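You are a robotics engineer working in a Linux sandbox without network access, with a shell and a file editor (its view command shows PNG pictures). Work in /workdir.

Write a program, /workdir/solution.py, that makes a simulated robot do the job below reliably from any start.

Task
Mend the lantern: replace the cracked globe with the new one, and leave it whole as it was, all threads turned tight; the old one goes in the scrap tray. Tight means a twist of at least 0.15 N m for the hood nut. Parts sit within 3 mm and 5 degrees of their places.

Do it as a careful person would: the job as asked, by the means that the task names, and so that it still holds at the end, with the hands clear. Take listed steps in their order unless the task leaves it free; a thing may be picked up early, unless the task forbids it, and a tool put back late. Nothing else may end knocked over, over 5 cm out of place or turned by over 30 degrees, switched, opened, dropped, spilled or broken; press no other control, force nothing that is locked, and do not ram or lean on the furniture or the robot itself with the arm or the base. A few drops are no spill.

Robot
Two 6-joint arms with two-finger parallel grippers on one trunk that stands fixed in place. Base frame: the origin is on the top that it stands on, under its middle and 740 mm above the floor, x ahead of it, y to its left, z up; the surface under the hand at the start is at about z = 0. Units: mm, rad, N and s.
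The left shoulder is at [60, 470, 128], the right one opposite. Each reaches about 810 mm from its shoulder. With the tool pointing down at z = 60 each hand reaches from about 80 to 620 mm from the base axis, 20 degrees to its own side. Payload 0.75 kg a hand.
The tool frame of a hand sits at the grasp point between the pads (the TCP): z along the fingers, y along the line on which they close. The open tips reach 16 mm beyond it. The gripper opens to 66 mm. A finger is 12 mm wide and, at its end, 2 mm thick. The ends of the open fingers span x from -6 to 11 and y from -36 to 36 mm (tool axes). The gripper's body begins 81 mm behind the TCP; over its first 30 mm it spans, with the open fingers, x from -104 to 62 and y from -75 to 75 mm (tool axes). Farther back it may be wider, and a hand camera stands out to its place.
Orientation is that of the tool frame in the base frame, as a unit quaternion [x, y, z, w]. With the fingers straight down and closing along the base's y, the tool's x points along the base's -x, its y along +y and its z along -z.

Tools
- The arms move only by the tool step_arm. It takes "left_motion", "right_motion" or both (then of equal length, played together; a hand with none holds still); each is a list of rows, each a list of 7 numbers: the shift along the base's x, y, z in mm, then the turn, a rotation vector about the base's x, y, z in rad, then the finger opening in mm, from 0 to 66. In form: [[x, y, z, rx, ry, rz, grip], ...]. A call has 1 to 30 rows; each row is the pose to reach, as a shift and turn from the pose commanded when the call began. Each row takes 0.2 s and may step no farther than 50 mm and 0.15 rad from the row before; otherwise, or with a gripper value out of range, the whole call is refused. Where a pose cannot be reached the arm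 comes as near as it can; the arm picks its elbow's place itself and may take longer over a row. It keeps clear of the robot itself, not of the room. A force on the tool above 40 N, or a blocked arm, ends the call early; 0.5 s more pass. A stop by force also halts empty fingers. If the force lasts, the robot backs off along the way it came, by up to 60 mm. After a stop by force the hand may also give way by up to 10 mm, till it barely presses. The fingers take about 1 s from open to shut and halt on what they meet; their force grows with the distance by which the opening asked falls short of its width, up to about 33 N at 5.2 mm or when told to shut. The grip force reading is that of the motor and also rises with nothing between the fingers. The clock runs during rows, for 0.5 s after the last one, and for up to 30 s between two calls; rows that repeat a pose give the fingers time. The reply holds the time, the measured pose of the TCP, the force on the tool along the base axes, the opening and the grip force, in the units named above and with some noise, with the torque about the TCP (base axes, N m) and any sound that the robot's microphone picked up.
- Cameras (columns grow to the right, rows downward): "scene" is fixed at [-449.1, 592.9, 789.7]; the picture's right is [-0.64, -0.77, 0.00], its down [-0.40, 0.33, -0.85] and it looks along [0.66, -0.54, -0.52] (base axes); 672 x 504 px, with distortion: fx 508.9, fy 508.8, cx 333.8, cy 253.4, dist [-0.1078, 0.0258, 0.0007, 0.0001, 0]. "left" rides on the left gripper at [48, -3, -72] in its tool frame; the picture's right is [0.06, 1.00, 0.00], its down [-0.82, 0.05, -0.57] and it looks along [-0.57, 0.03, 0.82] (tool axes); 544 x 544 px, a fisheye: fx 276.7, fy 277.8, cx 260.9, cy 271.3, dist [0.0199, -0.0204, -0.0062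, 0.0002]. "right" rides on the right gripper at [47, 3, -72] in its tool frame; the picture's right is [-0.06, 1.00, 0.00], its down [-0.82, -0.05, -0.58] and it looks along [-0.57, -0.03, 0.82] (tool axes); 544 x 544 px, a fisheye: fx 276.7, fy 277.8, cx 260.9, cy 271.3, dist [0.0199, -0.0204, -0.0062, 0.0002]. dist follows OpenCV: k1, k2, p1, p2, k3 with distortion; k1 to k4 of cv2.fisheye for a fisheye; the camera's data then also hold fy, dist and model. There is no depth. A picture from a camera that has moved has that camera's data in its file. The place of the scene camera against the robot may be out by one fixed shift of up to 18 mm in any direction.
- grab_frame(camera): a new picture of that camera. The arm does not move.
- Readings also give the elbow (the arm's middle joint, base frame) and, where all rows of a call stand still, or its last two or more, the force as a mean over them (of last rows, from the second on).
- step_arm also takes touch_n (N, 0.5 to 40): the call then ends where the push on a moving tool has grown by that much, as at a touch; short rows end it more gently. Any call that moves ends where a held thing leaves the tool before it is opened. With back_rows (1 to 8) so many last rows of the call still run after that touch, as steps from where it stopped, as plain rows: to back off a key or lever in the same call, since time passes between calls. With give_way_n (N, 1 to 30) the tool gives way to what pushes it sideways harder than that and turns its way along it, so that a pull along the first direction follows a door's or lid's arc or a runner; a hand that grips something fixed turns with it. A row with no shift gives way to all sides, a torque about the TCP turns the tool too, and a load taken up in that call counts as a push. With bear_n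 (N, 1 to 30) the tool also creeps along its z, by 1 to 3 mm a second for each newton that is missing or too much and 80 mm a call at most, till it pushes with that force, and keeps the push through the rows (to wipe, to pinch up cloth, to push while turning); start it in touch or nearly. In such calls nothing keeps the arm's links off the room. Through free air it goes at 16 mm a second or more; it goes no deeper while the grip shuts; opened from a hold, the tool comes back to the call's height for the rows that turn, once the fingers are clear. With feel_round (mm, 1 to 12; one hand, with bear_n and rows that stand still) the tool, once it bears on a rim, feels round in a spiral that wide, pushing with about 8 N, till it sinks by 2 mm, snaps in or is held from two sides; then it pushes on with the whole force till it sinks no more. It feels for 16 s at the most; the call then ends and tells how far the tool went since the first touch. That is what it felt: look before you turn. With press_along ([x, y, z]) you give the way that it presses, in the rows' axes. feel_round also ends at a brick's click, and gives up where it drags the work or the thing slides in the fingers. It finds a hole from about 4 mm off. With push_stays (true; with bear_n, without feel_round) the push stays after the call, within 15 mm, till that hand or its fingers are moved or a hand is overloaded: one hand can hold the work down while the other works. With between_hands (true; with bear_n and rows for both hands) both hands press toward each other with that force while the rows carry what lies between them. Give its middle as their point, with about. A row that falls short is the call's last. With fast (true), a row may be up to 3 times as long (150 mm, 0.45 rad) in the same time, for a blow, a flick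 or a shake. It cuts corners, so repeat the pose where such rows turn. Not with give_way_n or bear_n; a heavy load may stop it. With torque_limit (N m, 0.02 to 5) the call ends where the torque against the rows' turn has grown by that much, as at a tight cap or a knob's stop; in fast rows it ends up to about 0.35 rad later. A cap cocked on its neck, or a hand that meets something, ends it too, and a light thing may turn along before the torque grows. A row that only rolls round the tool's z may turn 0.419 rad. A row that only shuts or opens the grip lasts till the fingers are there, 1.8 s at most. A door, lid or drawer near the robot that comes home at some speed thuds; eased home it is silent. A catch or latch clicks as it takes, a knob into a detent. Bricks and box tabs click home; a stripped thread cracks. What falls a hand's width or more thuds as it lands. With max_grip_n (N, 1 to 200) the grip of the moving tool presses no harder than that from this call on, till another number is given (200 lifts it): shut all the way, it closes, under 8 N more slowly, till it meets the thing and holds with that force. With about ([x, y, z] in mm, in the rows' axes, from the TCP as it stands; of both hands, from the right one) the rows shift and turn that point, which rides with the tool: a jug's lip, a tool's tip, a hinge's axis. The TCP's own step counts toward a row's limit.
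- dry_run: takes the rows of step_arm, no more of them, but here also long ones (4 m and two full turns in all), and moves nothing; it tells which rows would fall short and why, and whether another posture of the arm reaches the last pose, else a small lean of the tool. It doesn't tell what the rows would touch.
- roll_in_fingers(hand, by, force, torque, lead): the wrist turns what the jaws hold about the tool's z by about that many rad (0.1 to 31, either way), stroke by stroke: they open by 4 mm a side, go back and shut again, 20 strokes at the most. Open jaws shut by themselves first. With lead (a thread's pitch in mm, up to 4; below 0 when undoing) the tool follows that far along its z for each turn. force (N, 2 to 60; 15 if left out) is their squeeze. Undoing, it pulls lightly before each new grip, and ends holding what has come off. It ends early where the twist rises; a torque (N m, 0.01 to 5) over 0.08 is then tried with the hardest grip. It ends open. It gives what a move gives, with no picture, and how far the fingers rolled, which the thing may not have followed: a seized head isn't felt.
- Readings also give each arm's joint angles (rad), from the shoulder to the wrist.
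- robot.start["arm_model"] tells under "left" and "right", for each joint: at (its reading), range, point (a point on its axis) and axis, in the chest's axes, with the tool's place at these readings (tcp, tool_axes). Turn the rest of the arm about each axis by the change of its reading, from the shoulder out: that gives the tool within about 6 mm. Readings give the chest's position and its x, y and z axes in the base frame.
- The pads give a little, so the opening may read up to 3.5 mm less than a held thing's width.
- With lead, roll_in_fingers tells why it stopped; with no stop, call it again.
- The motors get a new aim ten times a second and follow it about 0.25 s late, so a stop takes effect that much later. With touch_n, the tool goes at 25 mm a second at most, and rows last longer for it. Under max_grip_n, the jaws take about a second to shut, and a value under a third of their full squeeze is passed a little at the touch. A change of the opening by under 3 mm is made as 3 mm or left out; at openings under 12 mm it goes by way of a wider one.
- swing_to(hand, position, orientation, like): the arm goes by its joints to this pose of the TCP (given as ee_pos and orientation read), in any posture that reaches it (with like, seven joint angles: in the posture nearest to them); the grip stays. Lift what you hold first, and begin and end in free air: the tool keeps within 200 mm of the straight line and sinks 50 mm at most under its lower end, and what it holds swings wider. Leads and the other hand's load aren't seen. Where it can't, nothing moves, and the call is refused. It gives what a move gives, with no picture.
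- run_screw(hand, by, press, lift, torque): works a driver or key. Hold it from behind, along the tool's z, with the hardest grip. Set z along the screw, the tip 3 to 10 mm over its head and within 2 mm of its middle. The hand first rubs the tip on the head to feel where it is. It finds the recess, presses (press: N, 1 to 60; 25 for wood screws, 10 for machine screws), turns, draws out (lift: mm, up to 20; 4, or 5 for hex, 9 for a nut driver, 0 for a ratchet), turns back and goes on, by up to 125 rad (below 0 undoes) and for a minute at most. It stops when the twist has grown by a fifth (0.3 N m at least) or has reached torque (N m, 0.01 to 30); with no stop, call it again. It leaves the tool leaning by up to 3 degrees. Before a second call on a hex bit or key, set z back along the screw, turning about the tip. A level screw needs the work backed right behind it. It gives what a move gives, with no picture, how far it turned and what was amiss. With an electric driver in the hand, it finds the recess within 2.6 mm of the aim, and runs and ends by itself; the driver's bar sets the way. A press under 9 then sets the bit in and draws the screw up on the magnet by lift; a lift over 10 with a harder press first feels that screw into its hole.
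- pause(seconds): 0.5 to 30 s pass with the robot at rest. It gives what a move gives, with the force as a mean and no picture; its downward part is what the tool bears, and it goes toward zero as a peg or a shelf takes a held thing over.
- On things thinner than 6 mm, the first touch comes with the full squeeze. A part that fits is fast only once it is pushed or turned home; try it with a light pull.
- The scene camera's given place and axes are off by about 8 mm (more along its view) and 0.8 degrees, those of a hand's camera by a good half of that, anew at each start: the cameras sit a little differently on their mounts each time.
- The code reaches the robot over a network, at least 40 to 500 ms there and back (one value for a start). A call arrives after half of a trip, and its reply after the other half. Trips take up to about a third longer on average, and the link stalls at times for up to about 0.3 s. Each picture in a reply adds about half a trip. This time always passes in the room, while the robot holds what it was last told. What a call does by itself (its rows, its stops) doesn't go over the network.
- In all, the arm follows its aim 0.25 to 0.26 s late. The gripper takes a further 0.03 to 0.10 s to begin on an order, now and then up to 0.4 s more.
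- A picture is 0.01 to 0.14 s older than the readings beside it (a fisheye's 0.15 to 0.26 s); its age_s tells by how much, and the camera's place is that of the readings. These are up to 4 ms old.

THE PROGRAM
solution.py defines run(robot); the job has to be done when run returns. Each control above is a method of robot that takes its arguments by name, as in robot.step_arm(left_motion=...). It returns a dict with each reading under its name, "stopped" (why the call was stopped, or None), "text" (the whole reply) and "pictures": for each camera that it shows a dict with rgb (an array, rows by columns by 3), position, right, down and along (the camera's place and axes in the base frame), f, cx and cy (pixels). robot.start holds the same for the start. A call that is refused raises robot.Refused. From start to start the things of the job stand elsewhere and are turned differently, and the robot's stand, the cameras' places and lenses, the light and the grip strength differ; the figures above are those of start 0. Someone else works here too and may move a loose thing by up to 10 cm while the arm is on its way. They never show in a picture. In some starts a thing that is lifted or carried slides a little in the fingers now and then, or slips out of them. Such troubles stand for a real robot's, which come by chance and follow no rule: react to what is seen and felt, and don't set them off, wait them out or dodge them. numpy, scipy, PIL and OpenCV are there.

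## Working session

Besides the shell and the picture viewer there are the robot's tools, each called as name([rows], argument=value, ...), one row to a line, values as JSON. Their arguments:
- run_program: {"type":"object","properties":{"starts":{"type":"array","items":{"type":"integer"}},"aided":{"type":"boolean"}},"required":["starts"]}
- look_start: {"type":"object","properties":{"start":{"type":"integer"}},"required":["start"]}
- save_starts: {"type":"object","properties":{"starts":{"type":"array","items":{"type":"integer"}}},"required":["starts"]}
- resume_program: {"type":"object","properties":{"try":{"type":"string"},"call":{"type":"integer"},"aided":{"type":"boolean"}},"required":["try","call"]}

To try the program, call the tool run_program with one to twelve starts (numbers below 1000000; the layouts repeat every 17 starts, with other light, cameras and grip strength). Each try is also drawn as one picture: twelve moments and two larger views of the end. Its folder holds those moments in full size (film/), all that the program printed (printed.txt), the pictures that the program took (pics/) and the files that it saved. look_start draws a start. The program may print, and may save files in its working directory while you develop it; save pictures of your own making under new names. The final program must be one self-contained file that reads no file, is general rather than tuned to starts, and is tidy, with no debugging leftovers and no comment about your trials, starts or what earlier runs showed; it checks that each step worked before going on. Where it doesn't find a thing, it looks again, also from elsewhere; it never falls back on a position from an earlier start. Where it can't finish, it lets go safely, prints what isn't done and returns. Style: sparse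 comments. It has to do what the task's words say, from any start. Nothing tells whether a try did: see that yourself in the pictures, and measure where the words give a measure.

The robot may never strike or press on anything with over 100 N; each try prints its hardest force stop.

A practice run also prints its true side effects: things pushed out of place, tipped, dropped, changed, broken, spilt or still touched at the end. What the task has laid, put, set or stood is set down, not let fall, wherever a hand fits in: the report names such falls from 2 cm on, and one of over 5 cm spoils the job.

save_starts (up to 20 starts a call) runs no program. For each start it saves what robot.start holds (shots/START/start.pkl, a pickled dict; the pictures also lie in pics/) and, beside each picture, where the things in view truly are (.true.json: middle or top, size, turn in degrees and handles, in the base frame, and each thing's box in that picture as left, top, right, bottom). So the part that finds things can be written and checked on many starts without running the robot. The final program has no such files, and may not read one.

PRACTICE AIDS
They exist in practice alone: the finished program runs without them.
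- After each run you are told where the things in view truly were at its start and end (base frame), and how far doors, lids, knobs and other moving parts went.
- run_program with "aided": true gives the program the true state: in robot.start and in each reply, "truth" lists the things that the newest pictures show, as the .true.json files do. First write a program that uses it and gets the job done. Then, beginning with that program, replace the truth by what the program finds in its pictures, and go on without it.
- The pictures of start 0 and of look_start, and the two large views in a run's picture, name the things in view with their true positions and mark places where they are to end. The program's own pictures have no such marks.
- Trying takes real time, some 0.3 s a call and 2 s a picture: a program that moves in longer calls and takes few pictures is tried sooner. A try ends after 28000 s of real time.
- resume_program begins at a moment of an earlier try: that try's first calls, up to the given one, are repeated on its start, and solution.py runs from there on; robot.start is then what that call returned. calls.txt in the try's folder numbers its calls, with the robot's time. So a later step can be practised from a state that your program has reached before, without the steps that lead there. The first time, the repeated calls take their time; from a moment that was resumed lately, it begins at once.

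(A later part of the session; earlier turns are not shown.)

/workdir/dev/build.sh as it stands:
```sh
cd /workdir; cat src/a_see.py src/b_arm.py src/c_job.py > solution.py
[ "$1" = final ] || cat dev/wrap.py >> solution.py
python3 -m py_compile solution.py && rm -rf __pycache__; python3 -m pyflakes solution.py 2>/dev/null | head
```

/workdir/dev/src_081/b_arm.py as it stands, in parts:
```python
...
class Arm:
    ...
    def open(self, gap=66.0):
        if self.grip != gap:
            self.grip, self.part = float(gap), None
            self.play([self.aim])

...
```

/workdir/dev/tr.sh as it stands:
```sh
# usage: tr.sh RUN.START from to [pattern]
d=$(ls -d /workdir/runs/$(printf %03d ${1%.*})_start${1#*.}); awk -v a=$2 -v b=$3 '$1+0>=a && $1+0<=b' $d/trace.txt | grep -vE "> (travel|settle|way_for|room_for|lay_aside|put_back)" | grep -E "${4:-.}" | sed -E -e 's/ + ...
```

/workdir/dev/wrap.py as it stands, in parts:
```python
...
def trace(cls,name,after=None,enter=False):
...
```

View /workdir/runs/082_start173/film.png

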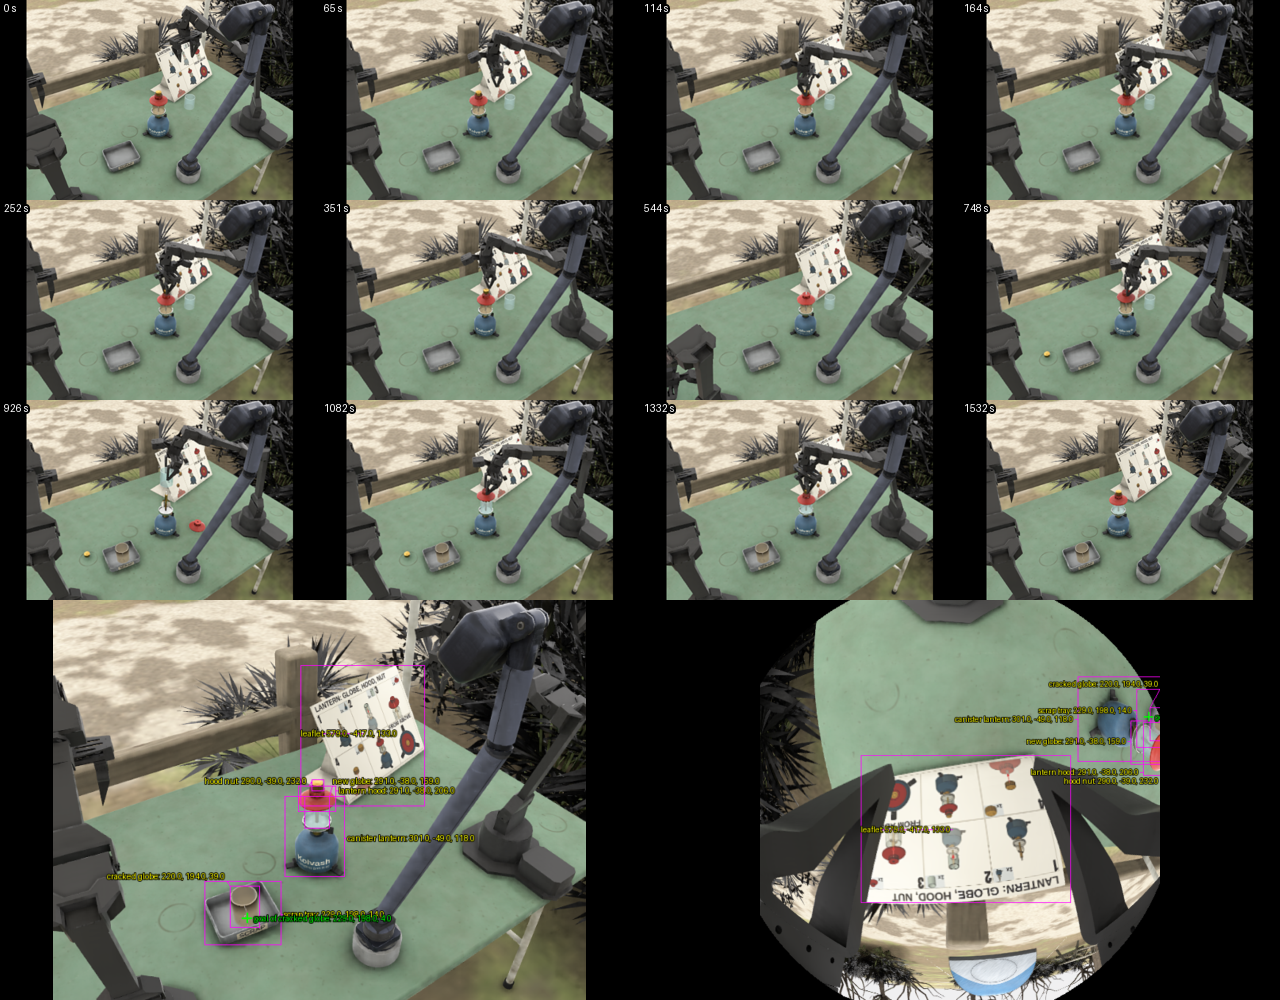

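```bash
cd /workdir && cat dev/w.py; ls runs/082_start173/im | tail -8; ls runs/082_start177/im | tail -3; bash dev/tr.sh 82.173 1183 1300 | cut -c1-170 | grep -vE "follow|take_bearing" | head -60
```

```text
exec(open('/workdir/dev/off.py').read()); exec(compile(open('/workdir/src/c_job.py').read(),'c_job','exec'))
class Run:
    def __init__(s,r):
        s.dir=rundir(r); L=pickle.load(open(s.dir+'/log.pkl','rb')); s.V=L['views']; s.start=L['start']; s.n=len(s.V)
    def view(s,i):
        d=s.V[i]; a=Arm(Stub(s.start),d['side']); a.reading=d['reading']; a.gap=d['gap']; a.mount=d['mount']; a.slack=d['slack']; a.rise=d['rise']; a.gains=d['gains']
        v=View(a,dict(rgb=cv2.imread(f'{s.dir}/im/{i:03d}.png')[:,:,::-1])); v.d=d; return v
    def pic(s,i,k=1,crop=None):
        v=s.view(i); F=v.d['fits']; best={}
        for n,g,a,f in F:
            if n not in best or f[3]>best[n][3]: best[n]=f
        im=draw(v,[(globals()[n],Fit(*f)) for n,f in best.items() if f[3]>0 and n in globals()],k)
        if crop: x,y,w=[c*k for c in crop]; im=im[y:y+w,x:x+w]
        return im
if __name__=='__main__' and len(sys.argv)>2 and sys.argv[0].endswith('w.py'):
    items=[]
    for a in sys.argv[2:]:
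        r,idx=a.split(':'); R=Run(r); items+=[(R,i%R.n,f'{r}:{i%R.n}') for i in np.atleast_1d(eval(idx)) if i<R.n]
    o=[int(x) for x in sys.argv[1].split(',')]
    mont([R.pic(i,2,o[2:] or None) for R,i,_ in items],o[0],'/workdir/view/a.png',size=(o[1],o[1]),labels=[l for *_,l in items])
108.png
109.png
110.png
111.png
112.png
113.png
114.png
115.png
080.png
081.png
082.png
1183.6 l [159.7 57.9 80.] t-0 off [1.5 -1.5 -8.4] rot [-0.1 1.5 -0.2] trim [5.4 -1.7 -1.2] gap 46.1 Tz -0.03
1183.6 next_step CK 562 fit (nut)
1183.6 > fit nut 
1183.6 > bring_in_reach 25 
1183.6 > take nut () True 
1183.6 way_for (R,0.24)
1183.6 > pick_up nut R 0.24 
1183.6 > park L 
1190.3 l [307.6 434.9 360.] t0 off [4.6 -1.6 5.] rot [-0.2 0.4 -0.6] trim [1.9 -1.7 -1.2] gap 46.1 Tz 0.0
1191.6 open r [307.6 -435.5 360.] t0 off [0.3 -2.3 9.2] rot [0.1 -0.9 -0.3] trim [-0.8 -1. -10.2] gap 46.1 Tz -0.07
1198.2 r [158.5 54.5 120.] t14 off [-1.5 -2.3 7.1] rot [0.1 -1.3 -0.4] trim [-0.8 -1. -10.2] gap 46.1 Tz -0.07
1198.2 find v95 NUT_KIND Fit([156.9 60.6 1.2] tilt[-0.3 0.5] [0. 0.84] n32)
1198.2 > seize R nut Fit([156.9 60.6 1.2] tilt[-0.3 0.5] [0. 0.84] n32) 0.24 
1201.2 r [156.8 60.8 60.2] t14 off [-2. -3. 8.2] rot [0.1 -1.4 -0.5] trim [-0.8 -1. -10.2] gap 46.1 Tz 0.01
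1203.5 r [156.8 60.8 45.2] t14 off [-4.2 1.9 5.2] rot [0.1 -0.8 0.2] trim [-0.8 -1. -10.2] gap 46.1 Tz 0.0
1205.8 r [156.8 60.8 45.2] t14 off [0. 0.7 3.3] rot [-0. -0.2 -0.1] trim [3. -2.5 -13.8] gap 46.1 Tz -0.01
1208.1 r [156.8 60.8 45.2] t14 off [-0.7 -0.9 -0.6] rot [0. 0.2 0.] trim [2.9 -3.1 -15.] gap 46.1 Tz 0.05
1210.4 r [156.8 60.8 45.2] t14 off [0.7 -1.4 1.] rot [0. 0. 0.1] trim [3.6 -2.3 -14.6] gap 46.1 Tz 0.03
1210.4 find v96 NUT_KIND Fit([157.1 59.2 1.7] tilt[3. -0.3] [0. 0.86] n57)
1213.0 r [157.9 59.2 60.7] t14 off [-4.5 0.2 -15.6] rot [-0.1 1.8 0.1] trim [3. -1.3 -15.] gap 46.1 Tz 0.07
1215.3 r [157.9 59.2 45.7] t14 off [-1.1 1.4 -3.3] rot [-0.1 0.3 -0.] trim [3. -1.3 -15.] gap 46.1 Tz -0.01
1217.7 r [157.9 59.2 45.7] t14 off [-0.6 -0. -2.5] rot [0. 0.2 -0.] trim [4. -2.4 -12.7] gap 46.1 Tz -0.02
1217.7 find v97 NUT_KIND Fit([157.8 59.1 2.1] tilt[-0.3 0.5] [0. 0.9] n60)
1220.8 r [157.9 59.2 25.1] t14 off [2. -0.5 3.7] rot [-0.1 -0.3 -0.] trim [4. -2.4 -12.7] gap 46.1 Tz 0.0
1222.3 r [157.9 59.2 18.3] t14 off [1.8 -0.8 3.9] rot [-0. -0.5 -0.1] trim [4. -2.4 -12.7] gap 46.1 Tz 0.01
1224.2 shut r [157.9 59.2 18.3] t14 off [1.4 -0.7 1.7] rot [0.1 -0.5 -0.1] trim [4. -2.4 -12.7] gap 24.1 Tz -0.07
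1227.2 r [157.9 59.2 58.3] t14 off [-4.9 -0.2 -13.5] rot [0.1 1.5 -0.] trim [4. -2.4 -12.7] gap 24.1 Tz -0.03
1227.2 check_hold v98 Fit([157. 52.9 25.9] tilt[-0.1 1.] [0. 0.86] n42) hold [5.4 -0.1 18.2] [-13.3 0.3 -55.7]
1227.2 > put_on R nut 
1227.2 > face_lantern R (0,0,268.98) 0.24 3 
1233.0 r [269.4 -67.8 284.] t13 off [7.9 -0.6 -4.6] rot [0.1 0.6 -0.1] trim [4. -2.4 -12.7] gap 24.1 Tz -0.09
1235.4 r [269.4 -67.8 269.] t13 off [7.5 -2.3 -5.2] rot [0.1 0.6 -0.3] trim [4. -2.4 -12.7] gap 24.1 Tz 0.02
1237.7 r [269.4 -67.8 269.] t13 off [0.7 0.4 0.1] rot [0.1 0. 0.] trim [-2.8 -0.5 -9.1] gap 24.1 Tz -0.05
1237.7 find v99 HOODED_KIND Fit([268.1 -68. 1.6] tilt[0.2 0.1] [1. 1. 0.] n171)
1237.7 note_stance 22 turned 3 shift [-14.4 -33.3 0.]
1237.7 check_hold v100 Fit([268.7 -68.2 249.1] tilt[-1. -1.8] [0. 0.61] n30) hold [5.7 -0.1 17.8] [-11.4 0. -56.1]
1241.9 r [270. -65.5 283.6] t12 off [-4.1 -0.3 5.9] rot [-0.1 -0.6 -0.1] trim [-2.8 -0.5 -9.1] gap 24.1 Tz 0.09
1244.2 r [270. -65.5 268.6] t12 off [1.1 2. 0.6] rot [0.1 0.4 0.1] trim [-2.8 -0.5 -9.1] gap 24.1 Tz -0.11
1246.6 r [270. -65.5 268.6] t12 off [-1.3 -0.5 0.6] rot [-0. 0. -0.1] trim [-3.7 -2.1 -9.5] gap 24.1 Tz -0.09
1248.9 r [270. -65.5 268.6] t12 off [-1. -0.5 0.3] rot [0. -0.1 0.] trim [-2.5 -1.6 -9.9] gap 24.1 Tz -0.01
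1251.2 r [270. -65.5 268.6] t12 off [0.8 -1.4 0.6] rot [0. -0.1 -0.1] trim [-1.6 -1.2 -10.1] gap 24.1 Tz -0.05
1251.2 > draw 264.59 
1252.7 r [270. -65.5 264.6] t12 off [0.3 -1.6 0.] rot [0. -0.1 -0.] trim [-2.3 -0.2 -10.5] gap 24.1 Tz -0.03
1252.7 check_hold v101 Fit([270.8 -67.3 245.7] tilt[0. -0.5] [0. 0.6] n30) hold [5.4 0. 18.1] [-11.1 -0.3 -56.2]
1252.7 find v101 HOODED_KIND Fit([268.9 -67.4 -0.] tilt[0.1 0.] [1. 1. 0.] n169)
1252.7 note_stance 22 turned 3 shift [-14.3 -33.2 0.]
1257.2 r [270.1 -65.6 264.8] t11 off [0.1 0.5 -0.2] rot [-0.2 0.1 0.2] trim [-2.5 -0.2 -10.5] gap 24.1 Tz 0.13
1257.2 check_hold v102 Fit([269. -66.8 245.6] tilt[-0. 0.7] [0. 0.62] n31) hold [5.3 -0. 18.3] [-11.7 0.1 -56.1]
1257.2 find v102 HOODED_KIND Fit([268.8 -67.7 -0.1] tilt[0.1 0.1] [1. 1. 0.] n167)
1257.2 note_stance 21 turned 2 shift [-14.4 -33.1 0.]
1261.0 r [270.1 -65.6 260.8] t11 off [-0.3 0.3 -0.1] rot [-0.3 -0.1 0.1] trim [-2.5 -0.2 -10.5] gap 24.1 Tz 0.07
1262.5 r [270.1 -65.6 257.8] t11 off [0. 0.3 -0.8] rot [-0.2 0. 0.1] trim [-2.5 -0.2 -10.5] gap 24.1 Tz 0.03
1264.0 r [270.1 -65.6 254.8] t11 off [-0.5 0.3 -1.] rot [-0.2 0. 0.] trim [-2.5 -0.2 -10.5] gap 24.1 Tz 0.01
1265.6 r [270.1 -65.6 251.8] t11 off [-0.8 0.1 0.7] rot [-0.3 -0.2 0.1] trim [-2.5 -0.2 -10.5] gap 24.1 Tz 0.09
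1267.1 r [270.1 -65.6 248.8] t11 off [-0.8 0.1 -1.3] rot [-0.3 -0.1 0.2] trim [-2.5 -0.2 -10.5] gap 24.1 Tz -0.01
1268.6 r [270.1 -65.6 245.8] t11 off [-1.3 -0.1 0.7] rot [-0.2 -0.4 0.1] trim [-2.5 -0.2 -10.5] gap 24.1 Tz 0.04
1270.1 r [270.1 -65.6 242.8] t11 off [-1.4 -0. 3.7] rot [-0.3 -0.7 -0.] trim [-2.5 -0.2 -10.5] gap 24.1 Tz 0.09
1270.1 touch_down True foot [269. -68.2 227.5] lantern [269.1 -67.3]
1270.1 check_hold v103 Fit([269.2 -67.6 227.] tilt[-0.5 -0.8] [0. 0.51] n25) hold [4.8 0. 19.] [-10.9 -0.2 -56.2]
1270.1 > let_go R 275 
```

```bash
cd /workdir && python3 - <<'E'
import cv2,numpy as np,glob
def c(r,i): 
    f=sorted(glob.glob(f'runs/{r}/im/*.png'))[i]; im=cv2.imread(f)[130:400,140:410]; im=cv2.resize(im,(400,400),interpolation=cv2.INTER_CUBIC); cv2.putText(im,f'{r[-3:]}:{i}',(5,15),0,0.5,(0,255,255)); return im
a=[c('082_start173',1+6),c('082_start173',97),c('082_start173',-3),c('082_start173',-1),c('082_start177',-2),c('082_start175',-1)]
cv2.imwrite('view/a.png',np.vstack([np.hstack(a[:3]),np.hstack(a[3:])]))
E
bash dev/tr.sh 82.173 1277 1490 | cut -c1-150 | grep -E "roll|shut|tighten" | awk '{print $1,$2,$8,$(NF-2),$NF}' | tr '\n' ';'; echo; bash dev/tr.sh 82.175 700 970 | cut -c1-170 | grep -E "note_stance|carry|next_step"
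```

```text
1291.7 roll r-2.60 56.1 -0.09;1300.5 shut r-2.60 24.1 -0.1;1309.1 roll r2.60 24.0 0.11;1318.0 roll r-2.60 55.9 -0.09;1326.3 shut r-2.60 23.3 0.01;1332.2 roll r2.60 23.1 0.07;1341.0 roll r-2.60 56.3 -0.06;1349.7 shut r-2.60 23.5 -0.06;1355.6 roll r2.60 23.1 0.11;1364.3 roll r-2.60 56.3 -0.07;1370.3 shut r-2.60 24.0 -0.11;1376.2 roll r2.60 23.1 0.14;1385.1 roll r-2.60 56.3 -0.08;1393.2 shut r-2.60 24.0 -0.16;1399.4 roll r2.60 23.3 0.16;1408.2 roll r-2.60 56.3 -0.06;1416.8 shut r-2.60 24.1 -0.08;1422.7 roll r2.60 24.0 0.09;1431.5 roll r-2.60 55.9 -0.07;1440.0 shut r-2.60 24.3 -0.1;1445.9 roll r2.60 24.3 0.1;1454.0 roll r-1.50 56.3 -0.13;1457.4 shut r-1.50 23.0 -0.06;1458.9 >  tighten 0.11;1460.0 roll r-1.30 23.0 0.08;1461.3 roll r-1.10 23.0 0.12;1462.4 roll r-0.90 23.0 0.16;1463.5 roll r-0.70 23.0 0.14;1464.6 roll r-0.50 23.0 0.14;1465.7 roll r-0.30 23.0 0.12;1466.8 roll r-0.10 23.0 0.1;1468.0 roll r0.10 23.0 0.09;1469.1 roll r0.30 23.0 0.13;1470.2 roll r0.50 23.0 0.16;1471.3 roll r0.70 23.0 0.25;1473.7 roll r0.76 23.0 0.34;1474.8 roll r0.82 23.0 0.42;1475.9 roll r0.88 23.0 0.44;1481.8 roll off 55.9 -0.11;
 704.6 next_step CK 364 screw_on 
 920.6 note_stance 13 turned -20 shift [6.1 -3. 0.]
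 920.6 next_step CK 491 carry_back 
 920.6 > carry_back 
 920.6 > carry_lantern [-6.1 3. 0.] 0.35 
 949.1 note_stance 13 turned 3 shift [1.4 -2. 0.]
 949.1 next_step CK 505 None 
```

View /workdir/view/a.png

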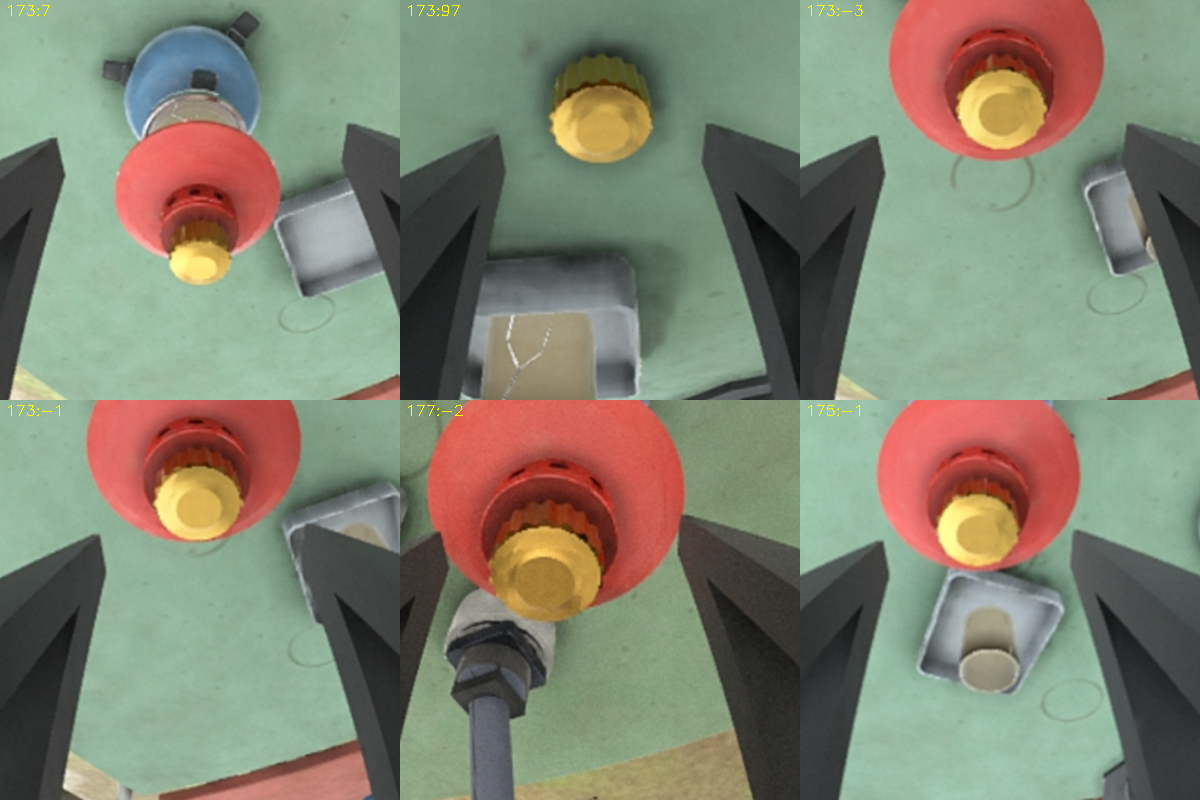

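```bash
cd /workdir && cat dev/resume.sh; cat dev/p50* | head -40; grep "None" runs/082_start179/trace.txt | tail -1; bash dev/resume.sh p50 82.175:505 82.179:$(grep "next_step.*None" runs/082_start179/trace.txt | awk '{print $4}') 82.173:742
```

```text
# usage: resume.sh probe|- RUN.START:CALLS ...
cd /workdir; bash dev/build.sh
[ "$1" != - ] && cat dev/$1.py >> solution.py; shift
python3 - "$@" >> solution.py <<'P'
import base64,zlib,sys
out=[]
for a in sys.argv[1:]:
    r,c=a.split(':'); n,s=r.split('.'); out.append(base64.b64encode(zlib.compress(open(f'runs/{int(n):03d}_start{s}/ck_{c}.pkl','rb').read())))
print('RESUME=',repr(out))
P

def _probe(s):
    arm=s.over_nut(); s.grip_nut(arm,0.5,40,12); T=[]
    for k in range(40):
        arm.roll(arm.goal[2]-0.03); T.append(arm.torque)
    print('undo',' '.join(f'{-t:.2f}' for t in T)); s.free_nut(arm); arm.plumb(275)
Job.mend=_probe
 939.9 next_step CK 528 None 
```

resume_program(try="082_start175", call=505)

```text
start 175: the program ran to its end; ended at 1018 s after 54 calls; force stops 0; side effects: none; picture: runs/083_start175/film.png
truly, at the start (base frame, mm): canister lantern middle [256.0, -134.0, 118.0], turned -68.0 degrees; new globe middle [82.0, -221.0, 35.0], turned -15.0 degrees; lantern hood middle [243.0, -139.0, 206.0], turned -68.0 degrees; hood nut middle [243.0, -139.0, 232.0], turned -68.0 degrees; cracked globe middle [243.0, -139.0, 159.0], turned -68.0 degrees; scrap tray top [287.0, 79.0, 4.0], turned -122.0 degrees; leaflet middle [463.0, -509.0, 133.0], turned -93.0 degrees
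truly, at the end (base frame, mm): canister lantern middle [255.0, -135.0, 118.0], turned -59.0 degrees; new globe middle [243.0, -142.0, 159.0], turned -33.0 degrees; lantern hood middle [243.0, -144.0, 206.0], turned -60.0 degrees; hood nut middle [243.0, -143.0, 232.0], turned -7.0 degrees; cracked globe middle [285.0, 79.0, 39.0], turned -58.0 degrees; scrap tray top [287.0, 79.0, 4.0], turned -122.0 degrees; scrap tray middle [287.0, 79.0, 14.0], turned -122.0 degrees
undo 0.20 0.21 0.23 0.26 0.28 0.25 0.23 0.23 0.19 0.15 0.16 0.15 0.12 0.15 0.13 0.09 0.14 0.10 0.08 0.10 0.11 0.10 0.10 0.08 0.11 0.09 0.12 0.11 0.14 0.11 0.09 0.11 0.11 0.11 0.12 0.10 0.13 0.09 0.07 0.11
The lantern is mended.
sim 1018 real 125 calls 559 views 2
```

resume_program(try="082_start179", call=528)

```text
start 179: the program ran to its end; ended at 998 s after 52 calls; force stops 0; side effects: none; picture: runs/084_start179/film.png
truly, at the start (base frame, mm): canister lantern middle [167.0, -98.0, 118.0], turned -115.0 degrees; new globe middle [314.0, -153.0, 35.0], turned 97.0 degrees; lantern hood middle [154.0, -92.0, 206.0], turned -115.0 degrees; hood nut middle [154.0, -92.0, 232.0], turned -115.0 degrees; cracked globe middle [154.0, -92.0, 159.0], turned -115.0 degrees; scrap tray top [282.0, 87.0, 4.0], turned -90.0 degrees; leaflet middle [519.0, -393.0, 133.0], turned -88.0 degrees
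truly, at the end (base frame, mm): canister lantern middle [168.0, -103.0, 118.0], turned -119.0 degrees; new globe middle [156.0, -97.0, 159.0], turned 117.0 degrees; lantern hood middle [156.0, -97.0, 206.0], turned -106.0 degrees; hood nut middle [156.0, -96.0, 232.0], turned -34.0 degrees; cracked globe middle [277.0, 86.0, 39.0], turned -122.0 degrees; scrap tray top [282.0, 87.0, 4.0], turned -90.0 degrees; scrap tray middle [282.0, 87.0, 14.0], turned -90.0 degrees
undo 0.27 0.30 0.35 0.37 0.35 0.39 0.35 0.39 0.34 0.28 0.26 0.28 0.23 0.24 0.19 0.14 0.16 0.15 0.13 0.16 0.12 0.14 0.14 0.12 0.14 0.12 0.15 0.11 0.14 0.10 0.14 0.12 0.12 0.11 0.12 0.16 0.16 0.13 0.15 0.17
The lantern is mended.
sim 998 real 106 calls 580 views 2
```

resume_program(try="082_start173", call=742)

```text
start 173: the program ran to its end; ended at 1585 s after 55 calls; force stops 0; side effects: none; picture: runs/085_start173/film.png
truly, at the start (base frame, mm): canister lantern middle [298.0, -46.0, 118.0], turned -130.0 degrees; new globe middle [354.0, -288.0, 35.0], turned -108.0 degrees; lantern hood middle [288.0, -37.0, 206.0], turned -130.0 degrees; hood nut middle [288.0, -37.0, 232.0], turned -130.0 degrees; cracked globe middle [288.0, -37.0, 159.0], turned -130.0 degrees; scrap tray top [229.0, 198.0, 4.0], turned -95.0 degrees
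truly, at the end (base frame, mm): canister lantern middle [301.0, -48.0, 118.0], turned -133.0 degrees; new globe middle [291.0, -38.0, 159.0], turned -85.0 degrees; lantern hood middle [291.0, -38.0, 206.0], turned -136.0 degrees; hood nut middle [291.0, -39.0, 232.0], turned 102.0 degrees; cracked globe middle [220.0, 194.0, 39.0], turned -114.0 degrees; scrap tray top [229.0, 198.0, 4.0], turned -95.0 degrees; scrap tray middle [229.0, 198.0, 14.0], turned -95.0 degrees
undo 0.28 0.31 0.24 0.23 0.20 0.21 0.19 0.10 0.21 0.30 0.39 0.36 0.35 0.29 0.28 0.30 0.23 0.20 0.21 0.25 0.19 0.17 0.15 0.16 0.17 0.13 0.15 0.16 0.12 0.14 0.14 0.14 0.19 0.17 0.15 0.12 0.15 0.17 0.12 0.15
The lantern is mended.
sim 1585 real 116 calls 797 views 2
```

```bash
cd /workdir && python3 - <<'E'
import re,glob,numpy as np
out=[]
for d in sorted(glob.glob('runs/0[78][0-9]_start*')):
    n=int(d[5:8])
    if n not in (72,74,79,80,81,82): continue
    L=open(d+'/trace.txt').read().split('\n'); on=False; T=[]; idle=None
    for l in L:
        if '> tighten' in l: on=True; idle=float(l.split()[-1])
        if on and '> free_nut' in l: on=False
        m=re.search(r'roll \w goal .* Tz (\S+)',l)
        if on and m: T.append(float(m[1])-idle)
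    if T: s=sorted(T); out.append((round(s[-2],2),round(s[-1],2),d[-3:]))
out.sort(); print(out[:12]); print(out[-5:]); print(np.median([o[0] for o in out]))
E
```

```text
[(0.23, 0.26, '160'), (0.24, 0.25, '170'), (0.25, 0.26, '134'), (0.25, 0.26, '171'), (0.25, 0.27, '178'), (0.26, 0.27, '132'), (0.26, 0.27, '144'), (0.26, 0.3, '143'), (0.26, 0.3, '147'), (0.26, 0.31, '131'), (0.26, 0.31, '159'), (0.26, 0.31, '166')]
[(0.34, 0.38, '157'), (0.35, 0.35, '140'), (0.35, 0.38, '155'), (0.36, 0.36, '120'), (0.36, 0.38, '125')]
0.28
```

```bash
cd /workdir && cp -r src dev/src_082 && bash dev/build.sh final && wc -l solution.py && grep -nE "open\(['\"]|pickle|truth|import (os|sys|time)|RESUME|_probe" solution.py; grep -n "print(" solution.py; grep -n "#" solution.py | cut -c1-140
```

```text
1725 solution.py
1704:                print(f"Setback: {trouble}.")
1725:    print("Not done: " + "; ".join(left) + "." if left else "The lantern is mended.")
49:# ---------------------------------------------------------------- colours and shapes
120:# A convex piece of a round part as (radius, height) points. Its outline is sought as an edge of its colour,
121:# as a bright line (RIM) or not at all (None). A loose piece may sit a little off the part's axis.
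151:# Where a round part is: the middle of its underside, and its axis.
216:# ---------------------------------------------------------------- pictures
574:# How a thing is found: its pieces, bands and cell for spot, spread and reaches for fit, least share of each outline,
575:# its bands when it lies, and a radius within which its underside is dark.
590:# ---------------------------------------------------------------- arms
956:# ---------------------------------------------------------------- the job
1030:    # ---- looking
1179:    # ---- planning
1244:    # ---- moving parts
1369:    # ---- parts that have fallen or were moved
1496:    # ---- the nut's thread
1621:    # ---- the steps
```

run_program(starts=[1184,1185,1186,1187,1188,1189,1190,1191,1192,1193,1194,1195])

```text
start 1184: the program ran to its end; ended at 854 s after 535 calls; force stops 0; side effects: none; picture: runs/086_start1184/film.png
truly, at the start (base frame, mm): canister lantern middle [227.0, -193.0, 118.0], turned -13.0 degrees; new globe middle [393.0, -391.0, 35.0], turned 31.0 degrees; lantern hood middle [224.0, -206.0, 206.0], turned -13.0 degrees; hood nut middle [224.0, -206.0, 232.0], turned -13.0 degrees; cracked globe middle [224.0, -206.0, 159.0], turned -13.0 degrees; scrap tray top [158.0, 69.0, 4.0], turned -14.0 degrees; leaflet middle [519.0, -138.0, 133.0], turned -49.0 degrees
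truly, at the end (base frame, mm): canister lantern middle [235.0, -185.0, 118.0], turned -17.0 degrees; new globe middle [230.0, -199.0, 159.0], turned 65.0 degrees; lantern hood middle [231.0, -198.0, 206.0], turned -21.0 degrees; hood nut middle [231.0, -199.0, 232.0], turned 6.0 degrees; cracked globe middle [159.0, 59.0, 39.0], turned 1.0 degrees; scrap tray top [158.0, 69.0, 4.0], turned -14.0 degrees
The lantern is mended.

start 1185: the program ran to its end; ended at 886 s after 526 calls; force stops 0; side effects: none; picture: runs/086_start1185/film.png
truly, at the start (base frame, mm): canister lantern middle [260.0, -66.0, 118.0], turned -137.0 degrees; new globe middle [308.0, -259.0, 35.0], turned -139.0 degrees; lantern hood middle [251.0, -55.0, 206.0], turned -137.0 degrees; hood nut middle [251.0, -55.0, 232.0], turned -137.0 degrees; cracked globe middle [251.0, -55.0, 159.0], turned -137.0 degrees; scrap tray top [255.0, 149.0, 4.0], turned -95.0 degrees; leaflet middle [498.0, -394.0, 133.0], turned -89.0 degrees
truly, at the end (base frame, mm): canister lantern middle [259.0, -71.0, 118.0], turned -141.0 degrees; new globe middle [250.0, -61.0, 159.0], turned -117.0 degrees; lantern hood middle [250.0, -61.0, 206.0], turned -135.0 degrees; hood nut middle [250.0, -61.0, 232.0], turned -115.0 degrees; cracked globe middle [246.0, 147.0, 39.0], turned -127.0 degrees; leaflet middle [498.0, -394.0, 133.0], turned -89.0 degrees
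The lantern is mended.

start 1186: the program ran to its end; ended at 792 s after 474 calls; force stops 0; side effects: none; picture: runs/086_start1186/film.png
truly, at the start (base frame, mm): canister lantern middle [185.0, -61.0, 118.0], turned -134.0 degrees; new globe middle [146.0, -309.0, 35.0], turned -135.0 degrees; lantern hood middle [174.0, -51.0, 206.0], turned -134.0 degrees; hood nut middle [174.0, -51.0, 232.0], turned -134.0 degrees; cracked globe middle [174.0, -51.0, 159.0], turned -134.0 degrees; scrap tray top [184.0, 169.0, 4.0], turned -124.0 degrees; leaflet middle [431.0, -435.0, 133.0], turned -101.0 degrees
truly, at the end (base frame, mm): canister lantern middle [190.0, -56.0, 118.0], turned -138.0 degrees; new globe middle [180.0, -46.0, 159.0], turned -130.0 degrees; lantern hood middle [181.0, -46.0, 206.0], turned -134.0 degrees; hood nut middle [180.0, -46.0, 232.0], turned -120.0 degrees; cracked globe middle [190.0, 179.0, 39.0], turned -121.0 degrees; scrap tray top [184.0, 169.0, 4.0], turned -124.0 degrees; leaflet middle [431.0, -435.0, 133.0], turned -101.0 degrees
The lantern is mended.

start 1187: the program ran to its end; ended at 873 s after 541 calls; force stops 0; side effects: none; picture: runs/086_start1187/film.png
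truly, at the start (base frame, mm): canister lantern middle [229.0, -32.0, 118.0], turned -163.0 degrees; new globe middle [35.0, -173.0, 35.0], turned -24.0 degrees; lantern hood middle [225.0, -18.0, 206.0], turned -163.0 degrees; hood nut middle [225.0, -18.0, 232.0], turned -163.0 degrees; cracked globe middle [225.0, -18.0, 159.0], turned -163.0 degrees; scrap tray top [263.0, 187.0, 4.0], turned -53.0 degrees; leaflet middle [410.0, -390.0, 133.0], turned -91.0 degrees
truly, at the end (base frame, mm): canister lantern middle [230.0, -30.0, 118.0], turned -159.0 degrees; new globe middle [225.0, -18.0, 159.0], turned -46.0 degrees; lantern hood middle [225.0, -18.0, 206.0], turned -159.0 degrees; hood nut middle [225.0, -17.0, 232.0], turned -123.0 degrees; cracked globe middle [259.0, 184.0, 39.0], turned -143.0 degrees; scrap tray top [263.0, 187.0, 4.0], turned -53.0 degrees; leaflet middle [410.0, -390.0, 133.0], turned -91.0 degrees; scrap tray middle [263.0, 187.0, 14.0], turned -53.0 degrees
The lantern is mended.

start 1188: the program ran to its end; ended at 854 s after 525 calls; force stops 0; side effects: none; picture: runs/086_start1188/film.png
truly, at the start (base frame, mm): canister lantern middle [281.0, -140.0, 118.0], turned -87.0 degrees; new globe middle [203.0, -285.0, 35.0], turned -75.0 degrees; lantern hood middle [267.0, -140.0, 206.0], turned -87.0 degrees; hood nut middle [267.0, -140.0, 232.0], turned -87.0 degrees; cracked globe middle [267.0, -140.0, 159.0], turned -87.0 degrees; scrap tray top [277.0, 100.0, 4.0], turned -69.0 degrees; leaflet middle [451.0, -486.0, 133.0], turned -85.0 degrees
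truly, at the end (base frame, mm): canister lantern middle [284.0, -146.0, 118.0], turned -94.0 degrees; new globe middle [270.0, -144.0, 159.0], turned -80.0 degrees; lantern hood middle [270.0, -146.0, 206.0], turned -94.0 degrees; hood nut middle [270.0, -145.0, 232.0], turned -66.0 degrees; cracked globe middle [277.0, 97.0, 39.0], turned -70.0 degrees; scrap tray top [277.0, 100.0, 4.0], turned -69.0 degrees; leaflet middle [451.0, -486.0, 133.0], turned -85.0 degrees
The lantern is mended.

start 1189: the program ran to its end; ended at 929 s after 557 calls; force stops 0; side effects: none; picture: runs/086_start1189/film.png
truly, at the start (base frame, mm): canister lantern middle [242.0, -62.0, 118.0], turned -80.0 degrees; new globe middle [100.0, -285.0, 35.0], turned 8.0 degrees; lantern hood middle [228.0, -64.0, 206.0], turned -80.0 degrees; hood nut middle [228.0, -64.0, 232.0], turned -80.0 degrees; cracked globe middle [228.0, -64.0, 159.0], turned -80.0 degrees; scrap tray top [115.0, 148.0, 4.0], turned -50.0 degrees; leaflet middle [592.0, -211.0, 133.0], turned -32.0 degrees
truly, at the end (base frame, mm): canister lantern middle [244.0, -65.0, 118.0], turned -84.0 degrees; new globe middle [229.0, -67.0, 159.0], turned -30.0 degrees; lantern hood middle [229.0, -68.0, 206.0], turned -82.0 degrees; hood nut middle [230.0, -67.0, 232.0], turned -58.0 degrees; cracked globe middle [117.0, 147.0, 39.0], turned -61.0 degrees; scrap tray top [115.0, 148.0, 4.0], turned -50.0 degrees
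Setback: the cracked globe slipped out of the right hand.
Setback: the new globe is no longer where it was.
The lantern is mended.

start 1190: the program ran to its end; ended at 999 s after 523 calls; force stops 0; side effects: none; picture: runs/086_start1190/film.png
truly, at the start (base frame, mm): canister lantern middle [178.0, -130.0, 118.0], turned -40.0 degrees; new globe middle [166.0, -319.0, 35.0], turned 104.0 degrees; lantern hood middle [169.0, -141.0, 206.0], turned -40.0 degrees; hood nut middle [169.0, -141.0, 232.0], turned -40.0 degrees; cracked globe middle [169.0, -141.0, 159.0], turned -40.0 degrees; scrap tray top [235.0, 155.0, 4.0], turned -110.0 degrees; leaflet middle [445.0, -377.0, 133.0], turned -79.0 degrees
truly, at the end (base frame, mm): canister lantern middle [181.0, -130.0, 118.0], turned -41.0 degrees; new globe middle [172.0, -141.0, 159.0], turned 116.0 degrees; lantern hood middle [172.0, -141.0, 206.0], turned -41.0 degrees; hood nut middle [172.0, -140.0, 232.0], turned -11.0 degrees; cracked globe middle [226.0, 165.0, 39.0], turned -46.0 degrees; scrap tray top [235.0, 155.0, 4.0], turned -110.0 degrees; leaflet middle [445.0, -377.0, 133.0], turned -79.0 degrees
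The lantern is mended.

start 1191: the program ran to its end; ended at 938 s after 525 calls; force stops 0; side effects: none; picture: runs/086_start1191/film.png
truly, at the start (base frame, mm): canister lantern middle [266.0, -38.0, 118.0], turned -66.0 degrees; new globe middle [60.0, -262.0, 35.0], turned -72.0 degrees; lantern hood middle [253.0, -44.0, 206.0], turned -66.0 degrees; hood nut middle [253.0, -44.0, 232.0], turned -66.0 degrees; cracked globe middle [253.0, -44.0, 159.0], turned -66.0 degrees; scrap tray top [206.0, 161.0, 4.0], turned -93.0 degrees; leaflet middle [419.0, -385.0, 133.0], turned -82.0 degrees
truly, at the end (base frame, mm): canister lantern middle [261.0, -56.0, 118.0], turned -69.0 degrees; new globe middle [247.0, -62.0, 159.0], turned -130.0 degrees; lantern hood middle [247.0, -61.0, 206.0], turned -68.0 degrees; hood nut middle [248.0, -61.0, 232.0], turned -66.0 degrees; cracked globe middle [199.0, 142.0, 39.0], turned -44.0 degrees; scrap tray top [206.0, 161.0, 4.0], turned -93.0 degrees; leaflet middle [419.0, -385.0, 133.0], turned -82.0 degrees
Setback: the new globe is no longer where it was.
The lantern is mended.

start 1192: the program ran to its end; ended at 838 s after 488 calls; force stops 0; side effects: none; picture: runs/086_start1192/film.png
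truly, at the start (base frame, mm): canister lantern middle [280.0, -172.0, 118.0], turned -122.0 degrees; new globe middle [351.0, -337.0, 35.0], turned -78.0 degrees; lantern hood middle [268.0, -164.0, 206.0], turned -122.0 degrees; hood nut middle [268.0, -164.0, 232.0], turned -122.0 degrees; cracked globe middle [268.0, -164.0, 159.0], turned -122.0 degrees; scrap tray top [279.0, 31.0, 4.0], turned -112.0 degrees; leaflet middle [539.0, -449.0, 133.0], turned -83.0 degrees
truly, at the end (base frame, mm): canister lantern middle [280.0, -177.0, 118.0], turned -125.0 degrees; new globe middle [268.0, -169.0, 159.0], turned -50.0 degrees; lantern hood middle [267.0, -169.0, 206.0], turned -119.0 degrees; hood nut middle [268.0, -169.0, 232.0], turned -95.0 degrees; cracked globe middle [276.0, 24.0, 39.0], turned -111.0 degrees; scrap tray top [279.0, 31.0, 4.0], turned -112.0 degrees; leaflet middle [539.0, -449.0, 133.0], turned -83.0 degrees
The lantern is mended.

start 1193: the program ran to its end; ended at 948 s after 561 calls; force stops 0; side effects: none; picture: runs/086_start1193/film.png
truly, at the start (base frame, mm): canister lantern middle [298.0, -46.0, 118.0], turned -130.0 degrees; new globe middle [354.0, -288.0, 35.0], turned -108.0 degrees; lantern hood middle [288.0, -37.0, 206.0], turned -130.0 degrees; hood nut middle [288.0, -37.0, 232.0], turned -130.0 degrees; cracked globe middle [288.0, -37.0, 159.0], turned -130.0 degrees; scrap tray top [229.0, 198.0, 4.0], turned -95.0 degrees
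truly, at the end (base frame, mm): canister lantern middle [300.0, -47.0, 118.0], turned -133.0 degrees; new globe middle [290.0, -39.0, 159.0], turned -92.0 degrees; lantern hood middle [290.0, -39.0, 206.0], turned -140.0 degrees; hood nut middle [290.0, -38.0, 232.0], turned -102.0 degrees; cracked globe middle [218.0, 188.0, 39.0], turned -114.0 degrees; scrap tray top [229.0, 198.0, 4.0], turned -95.0 degrees; leaflet middle [579.0, -417.0, 133.0], turned -74.0 degrees; scrap tray middle [229.0, 198.0, 14.0], turned -95.0 degrees
The lantern is mended.

start 1194: the program ran to its end; ended at 1084 s after 619 calls; force stops 0; side effects: none; picture: runs/086_start1194/film.png
truly, at the start (base frame, mm): canister lantern middle [315.0, 18.0, 118.0], turned -177.0 degrees; new globe middle [328.0, -231.0, 35.0], turned -55.0 degrees; lantern hood middle [314.0, 32.0, 206.0], turned -177.0 degrees; hood nut middle [314.0, 32.0, 232.0], turned -177.0 degrees; cracked globe middle [314.0, 32.0, 159.0], turned -177.0 degrees; scrap tray top [466.0, 257.0, 4.0], turned -77.0 degrees; scrap tray middle [466.0, 257.0, 14.0], turned -77.0 degrees
truly, at the end (base frame, mm): canister lantern middle [306.0, 14.0, 118.0], turned -171.0 degrees; new globe middle [303.0, 29.0, 159.0], turned -2.0 degrees; lantern hood middle [303.0, 29.0, 206.0], turned -168.0 degrees; hood nut middle [303.0, 28.0, 232.0], turned -141.0 degrees; cracked globe middle [462.0, 255.0, 39.0], turned -141.0 degrees; scrap tray top [466.0, 257.0, 4.0], turned -77.0 degrees; scrap tray middle [466.0, 257.0, 14.0], turned -77.0 degrees
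Setback: the left wrist was stopped: stopped in row 7 (left hand): the held thing left the tool; the commanded pose is now the measured one.
The lantern is mended.

start 1195: the program ran to its end; ended at 792 s after 457 calls; force stops 0; side effects: none; picture: runs/086_start1195/film.png
truly, at the start (base frame, mm): canister lantern middle [256.0, -134.0, 118.0], turned -68.0 degrees; new globe middle [82.0, -221.0, 35.0], turned -15.0 degrees; lantern hood middle [243.0, -139.0, 206.0], turned -68.0 degrees; hood nut middle [243.0, -139.0, 232.0], turned -68.0 degrees; cracked globe middle [243.0, -139.0, 159.0], turned -68.0 degrees; scrap tray top [287.0, 79.0, 4.0], turned -122.0 degrees; leaflet middle [463.0, -509.0, 133.0], turned -93.0 degrees
truly, at the end (base frame, mm): canister lantern middle [257.0, -133.0, 118.0], turned -68.0 degrees; new globe middle [82.0, -221.0, 35.0], turned -15.0 degrees; hood nut middle [244.0, -307.0, 10.0], turned -32.0 degrees; cracked globe middle [244.0, -138.0, 159.0], turned -68.0 degrees; scrap tray top [287.0, 79.0, 4.0], turned -122.0 degrees; leaflet middle [463.0, -510.0, 133.0], turned -93.0 degrees
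Setback: the hood slipped out of the right hand.
Setback: the hood is not in sight or not within reach.
Setback: the hood is not in sight or not within reach.
Setback: the hood is not in sight or not within reach.
Setback: the hood is not in sight or not within reach.
Setback: the hood is not in sight or not within reach.
Not done: the cracked globe is not in the scrap tray; the new globe is not on the lantern; the hood is not on the lantern; the nut is not on the lantern; the nut is not tightened.
```

View /workdir/runs/086_start1195/film.png

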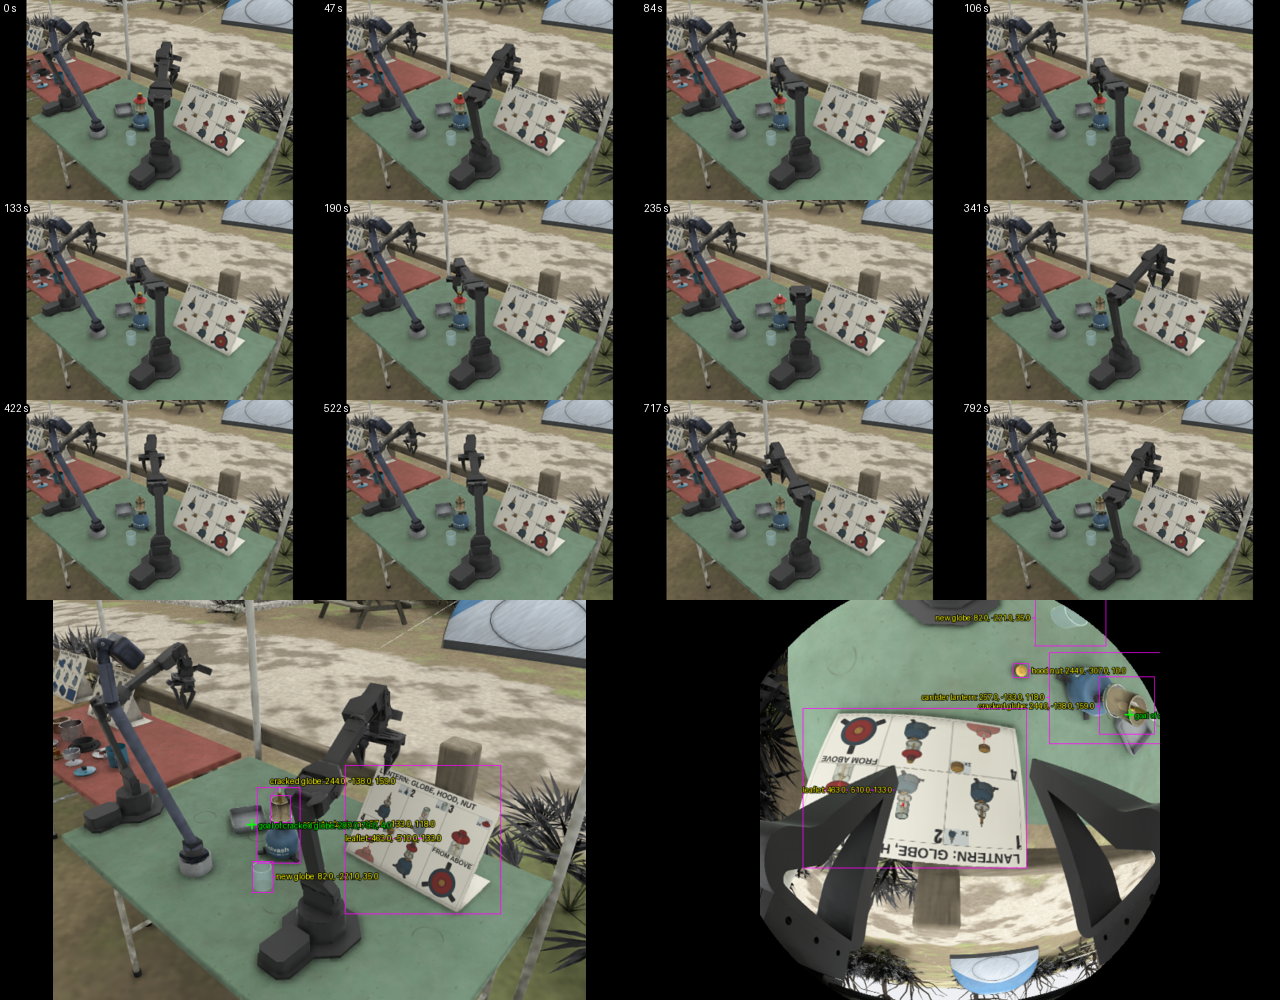

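```bash
cd /workdir; ls runs/086_start1195 runs/086_start1195/film; ls runs/086_start1195/pics | wc -l; ls runs/086_start1195/pics | head -70 | tr '\n' ' '; sed -n 150,215p runs/086_start1195/calls.txt | cut -c1-150
```

```text
runs/086_start1195:
calls.txt
film
film.png
pics
printed.txt
solution.py

runs/086_start1195/film:
00_0s.png
01_47s.png
02_84s.png
03_106s.png
04_133s.png
05_190s.png
06_235s.png
07_341s.png
08_422s.png
09_522s.png
10_717s.png
11_792s.png
292
000_left.json 000_left.png 000_right.json 000_right.png 000_scene.json 000_scene.png 002_right.json 002_right.png 005_right.json 005_right.png 007_right.json 007_right.png 011_left.json 011_left.png 013_left.json 013_left.png 016_left.json 016_left.png 023_right.json 023_right.png 027_right.json 027_right.png 033_right.json 033_right.png 035_right.json 035_right.png 050_right.json 050_right.png 065_right.json 065_right.png 078_right.json 078_right.png 091_right.json 091_right.png 103_right.json 103_right.png 114_right.json 114_right.png 126_right.json 126_right.png 137_right.json 137_right.png 152_right.json 152_right.png 158_right.json 158_right.png 160_right.json 160_right.png 179_right.json 179_right.png 184_right.json 184_right.png 202_right.json 202_right.png 204_right.json 204_right.png 206_right.json 206_right.png 209_right.json 209_right.png 211_right.json 211_right.png 213_right.json 213_right.png 215_right.json 215_right.png 217_right.json 217_right.png 220_right.json 220_right.png 150 255.5 s grab_frame
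151 258.2 s step_arm
152 260.2 s step_arm
153 262.2 s step_arm
154 264.2 s step_arm
155 264.2 s grab_frame
156 267.4 s step_arm
157 268.4 s step_arm
158 270.5 s step_arm
159 272.3 s step_arm
160 274.1 s step_arm
161 275.6 s step_arm
162 278.0 s step_arm
163 279.4 s step_arm
164 283.4 s step_arm
165 284.6 s step_arm
166 285.6 s step_arm
167 286.8 s step_arm
168 288.0 s step_arm
169 289.0 s step_arm
170 292.6 s step_arm
171 292.7 s grab_frame
172 295.4 s step_arm
173 295.5 s grab_frame
174 297.9 s step_arm
175 298.0 s grab_frame
176 300.9 s step_arm
177 301.0 s grab_frame
178 304.4 s step_arm
179 304.4 s grab_frame
180 307.7 s step_arm
181 307.8 s grab_frame
182 311.9 s step_arm
183 312.0 s grab_frame
184 314.8 s step_arm
185 314.8 s grab_frame
186 317.4 s step_arm
187 317.5 s grab_frame
188 319.8 s step_arm
189 319.9 s grab_frame
190 322.4 s step_arm
191 322.5 s grab_frame
192 325.3 s step_arm
193 325.3 s grab_frame
194 330.3 s step_arm
195 330.4 s grab_frame
196 333.9 s step_arm
197 334.0 s grab_frame
198 340.8 s step_arm
199 343.6 s step_arm
200 343.6 s grab_frame
201 346.6 s step_arm
202 348.2 s step_arm
203 348.3 s grab_frame
204 351.2 s step_arm
205 351.3 s grab_frame
206 353.9 s step_arm
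207 353.9 s grab_frame
208 356.2 s step_arm
209 356.3 s grab_frame
210 358.9 s step_arm
211 358.9 s grab_frame
212 361.7 s step_arm
213 361.8 s grab_frame
214 366.8 s step_arm
215 366.8 s grab_frame
```

```bash
cd /workdir && python3 - <<'E'
import cv2,numpy as np,glob
F=[f for f in sorted(glob.glob('runs/086_start1195/pics/*.png')) if int(f.split('/')[-1][:3])>=179][:24]
a=[]
for f in F:
    im=cv2.resize(cv2.imread(f),(260,260),interpolation=cv2.INTER_AREA); cv2.putText(im,f.split('/')[-1][:5],(3,14),0,0.5,(0,255,255)); a.append(im)
cv2.imwrite('view/a.png',np.vstack([np.hstack(a[k:k+6]) for k in range(0,24,6)]))
E
```

```text
(no output)
```

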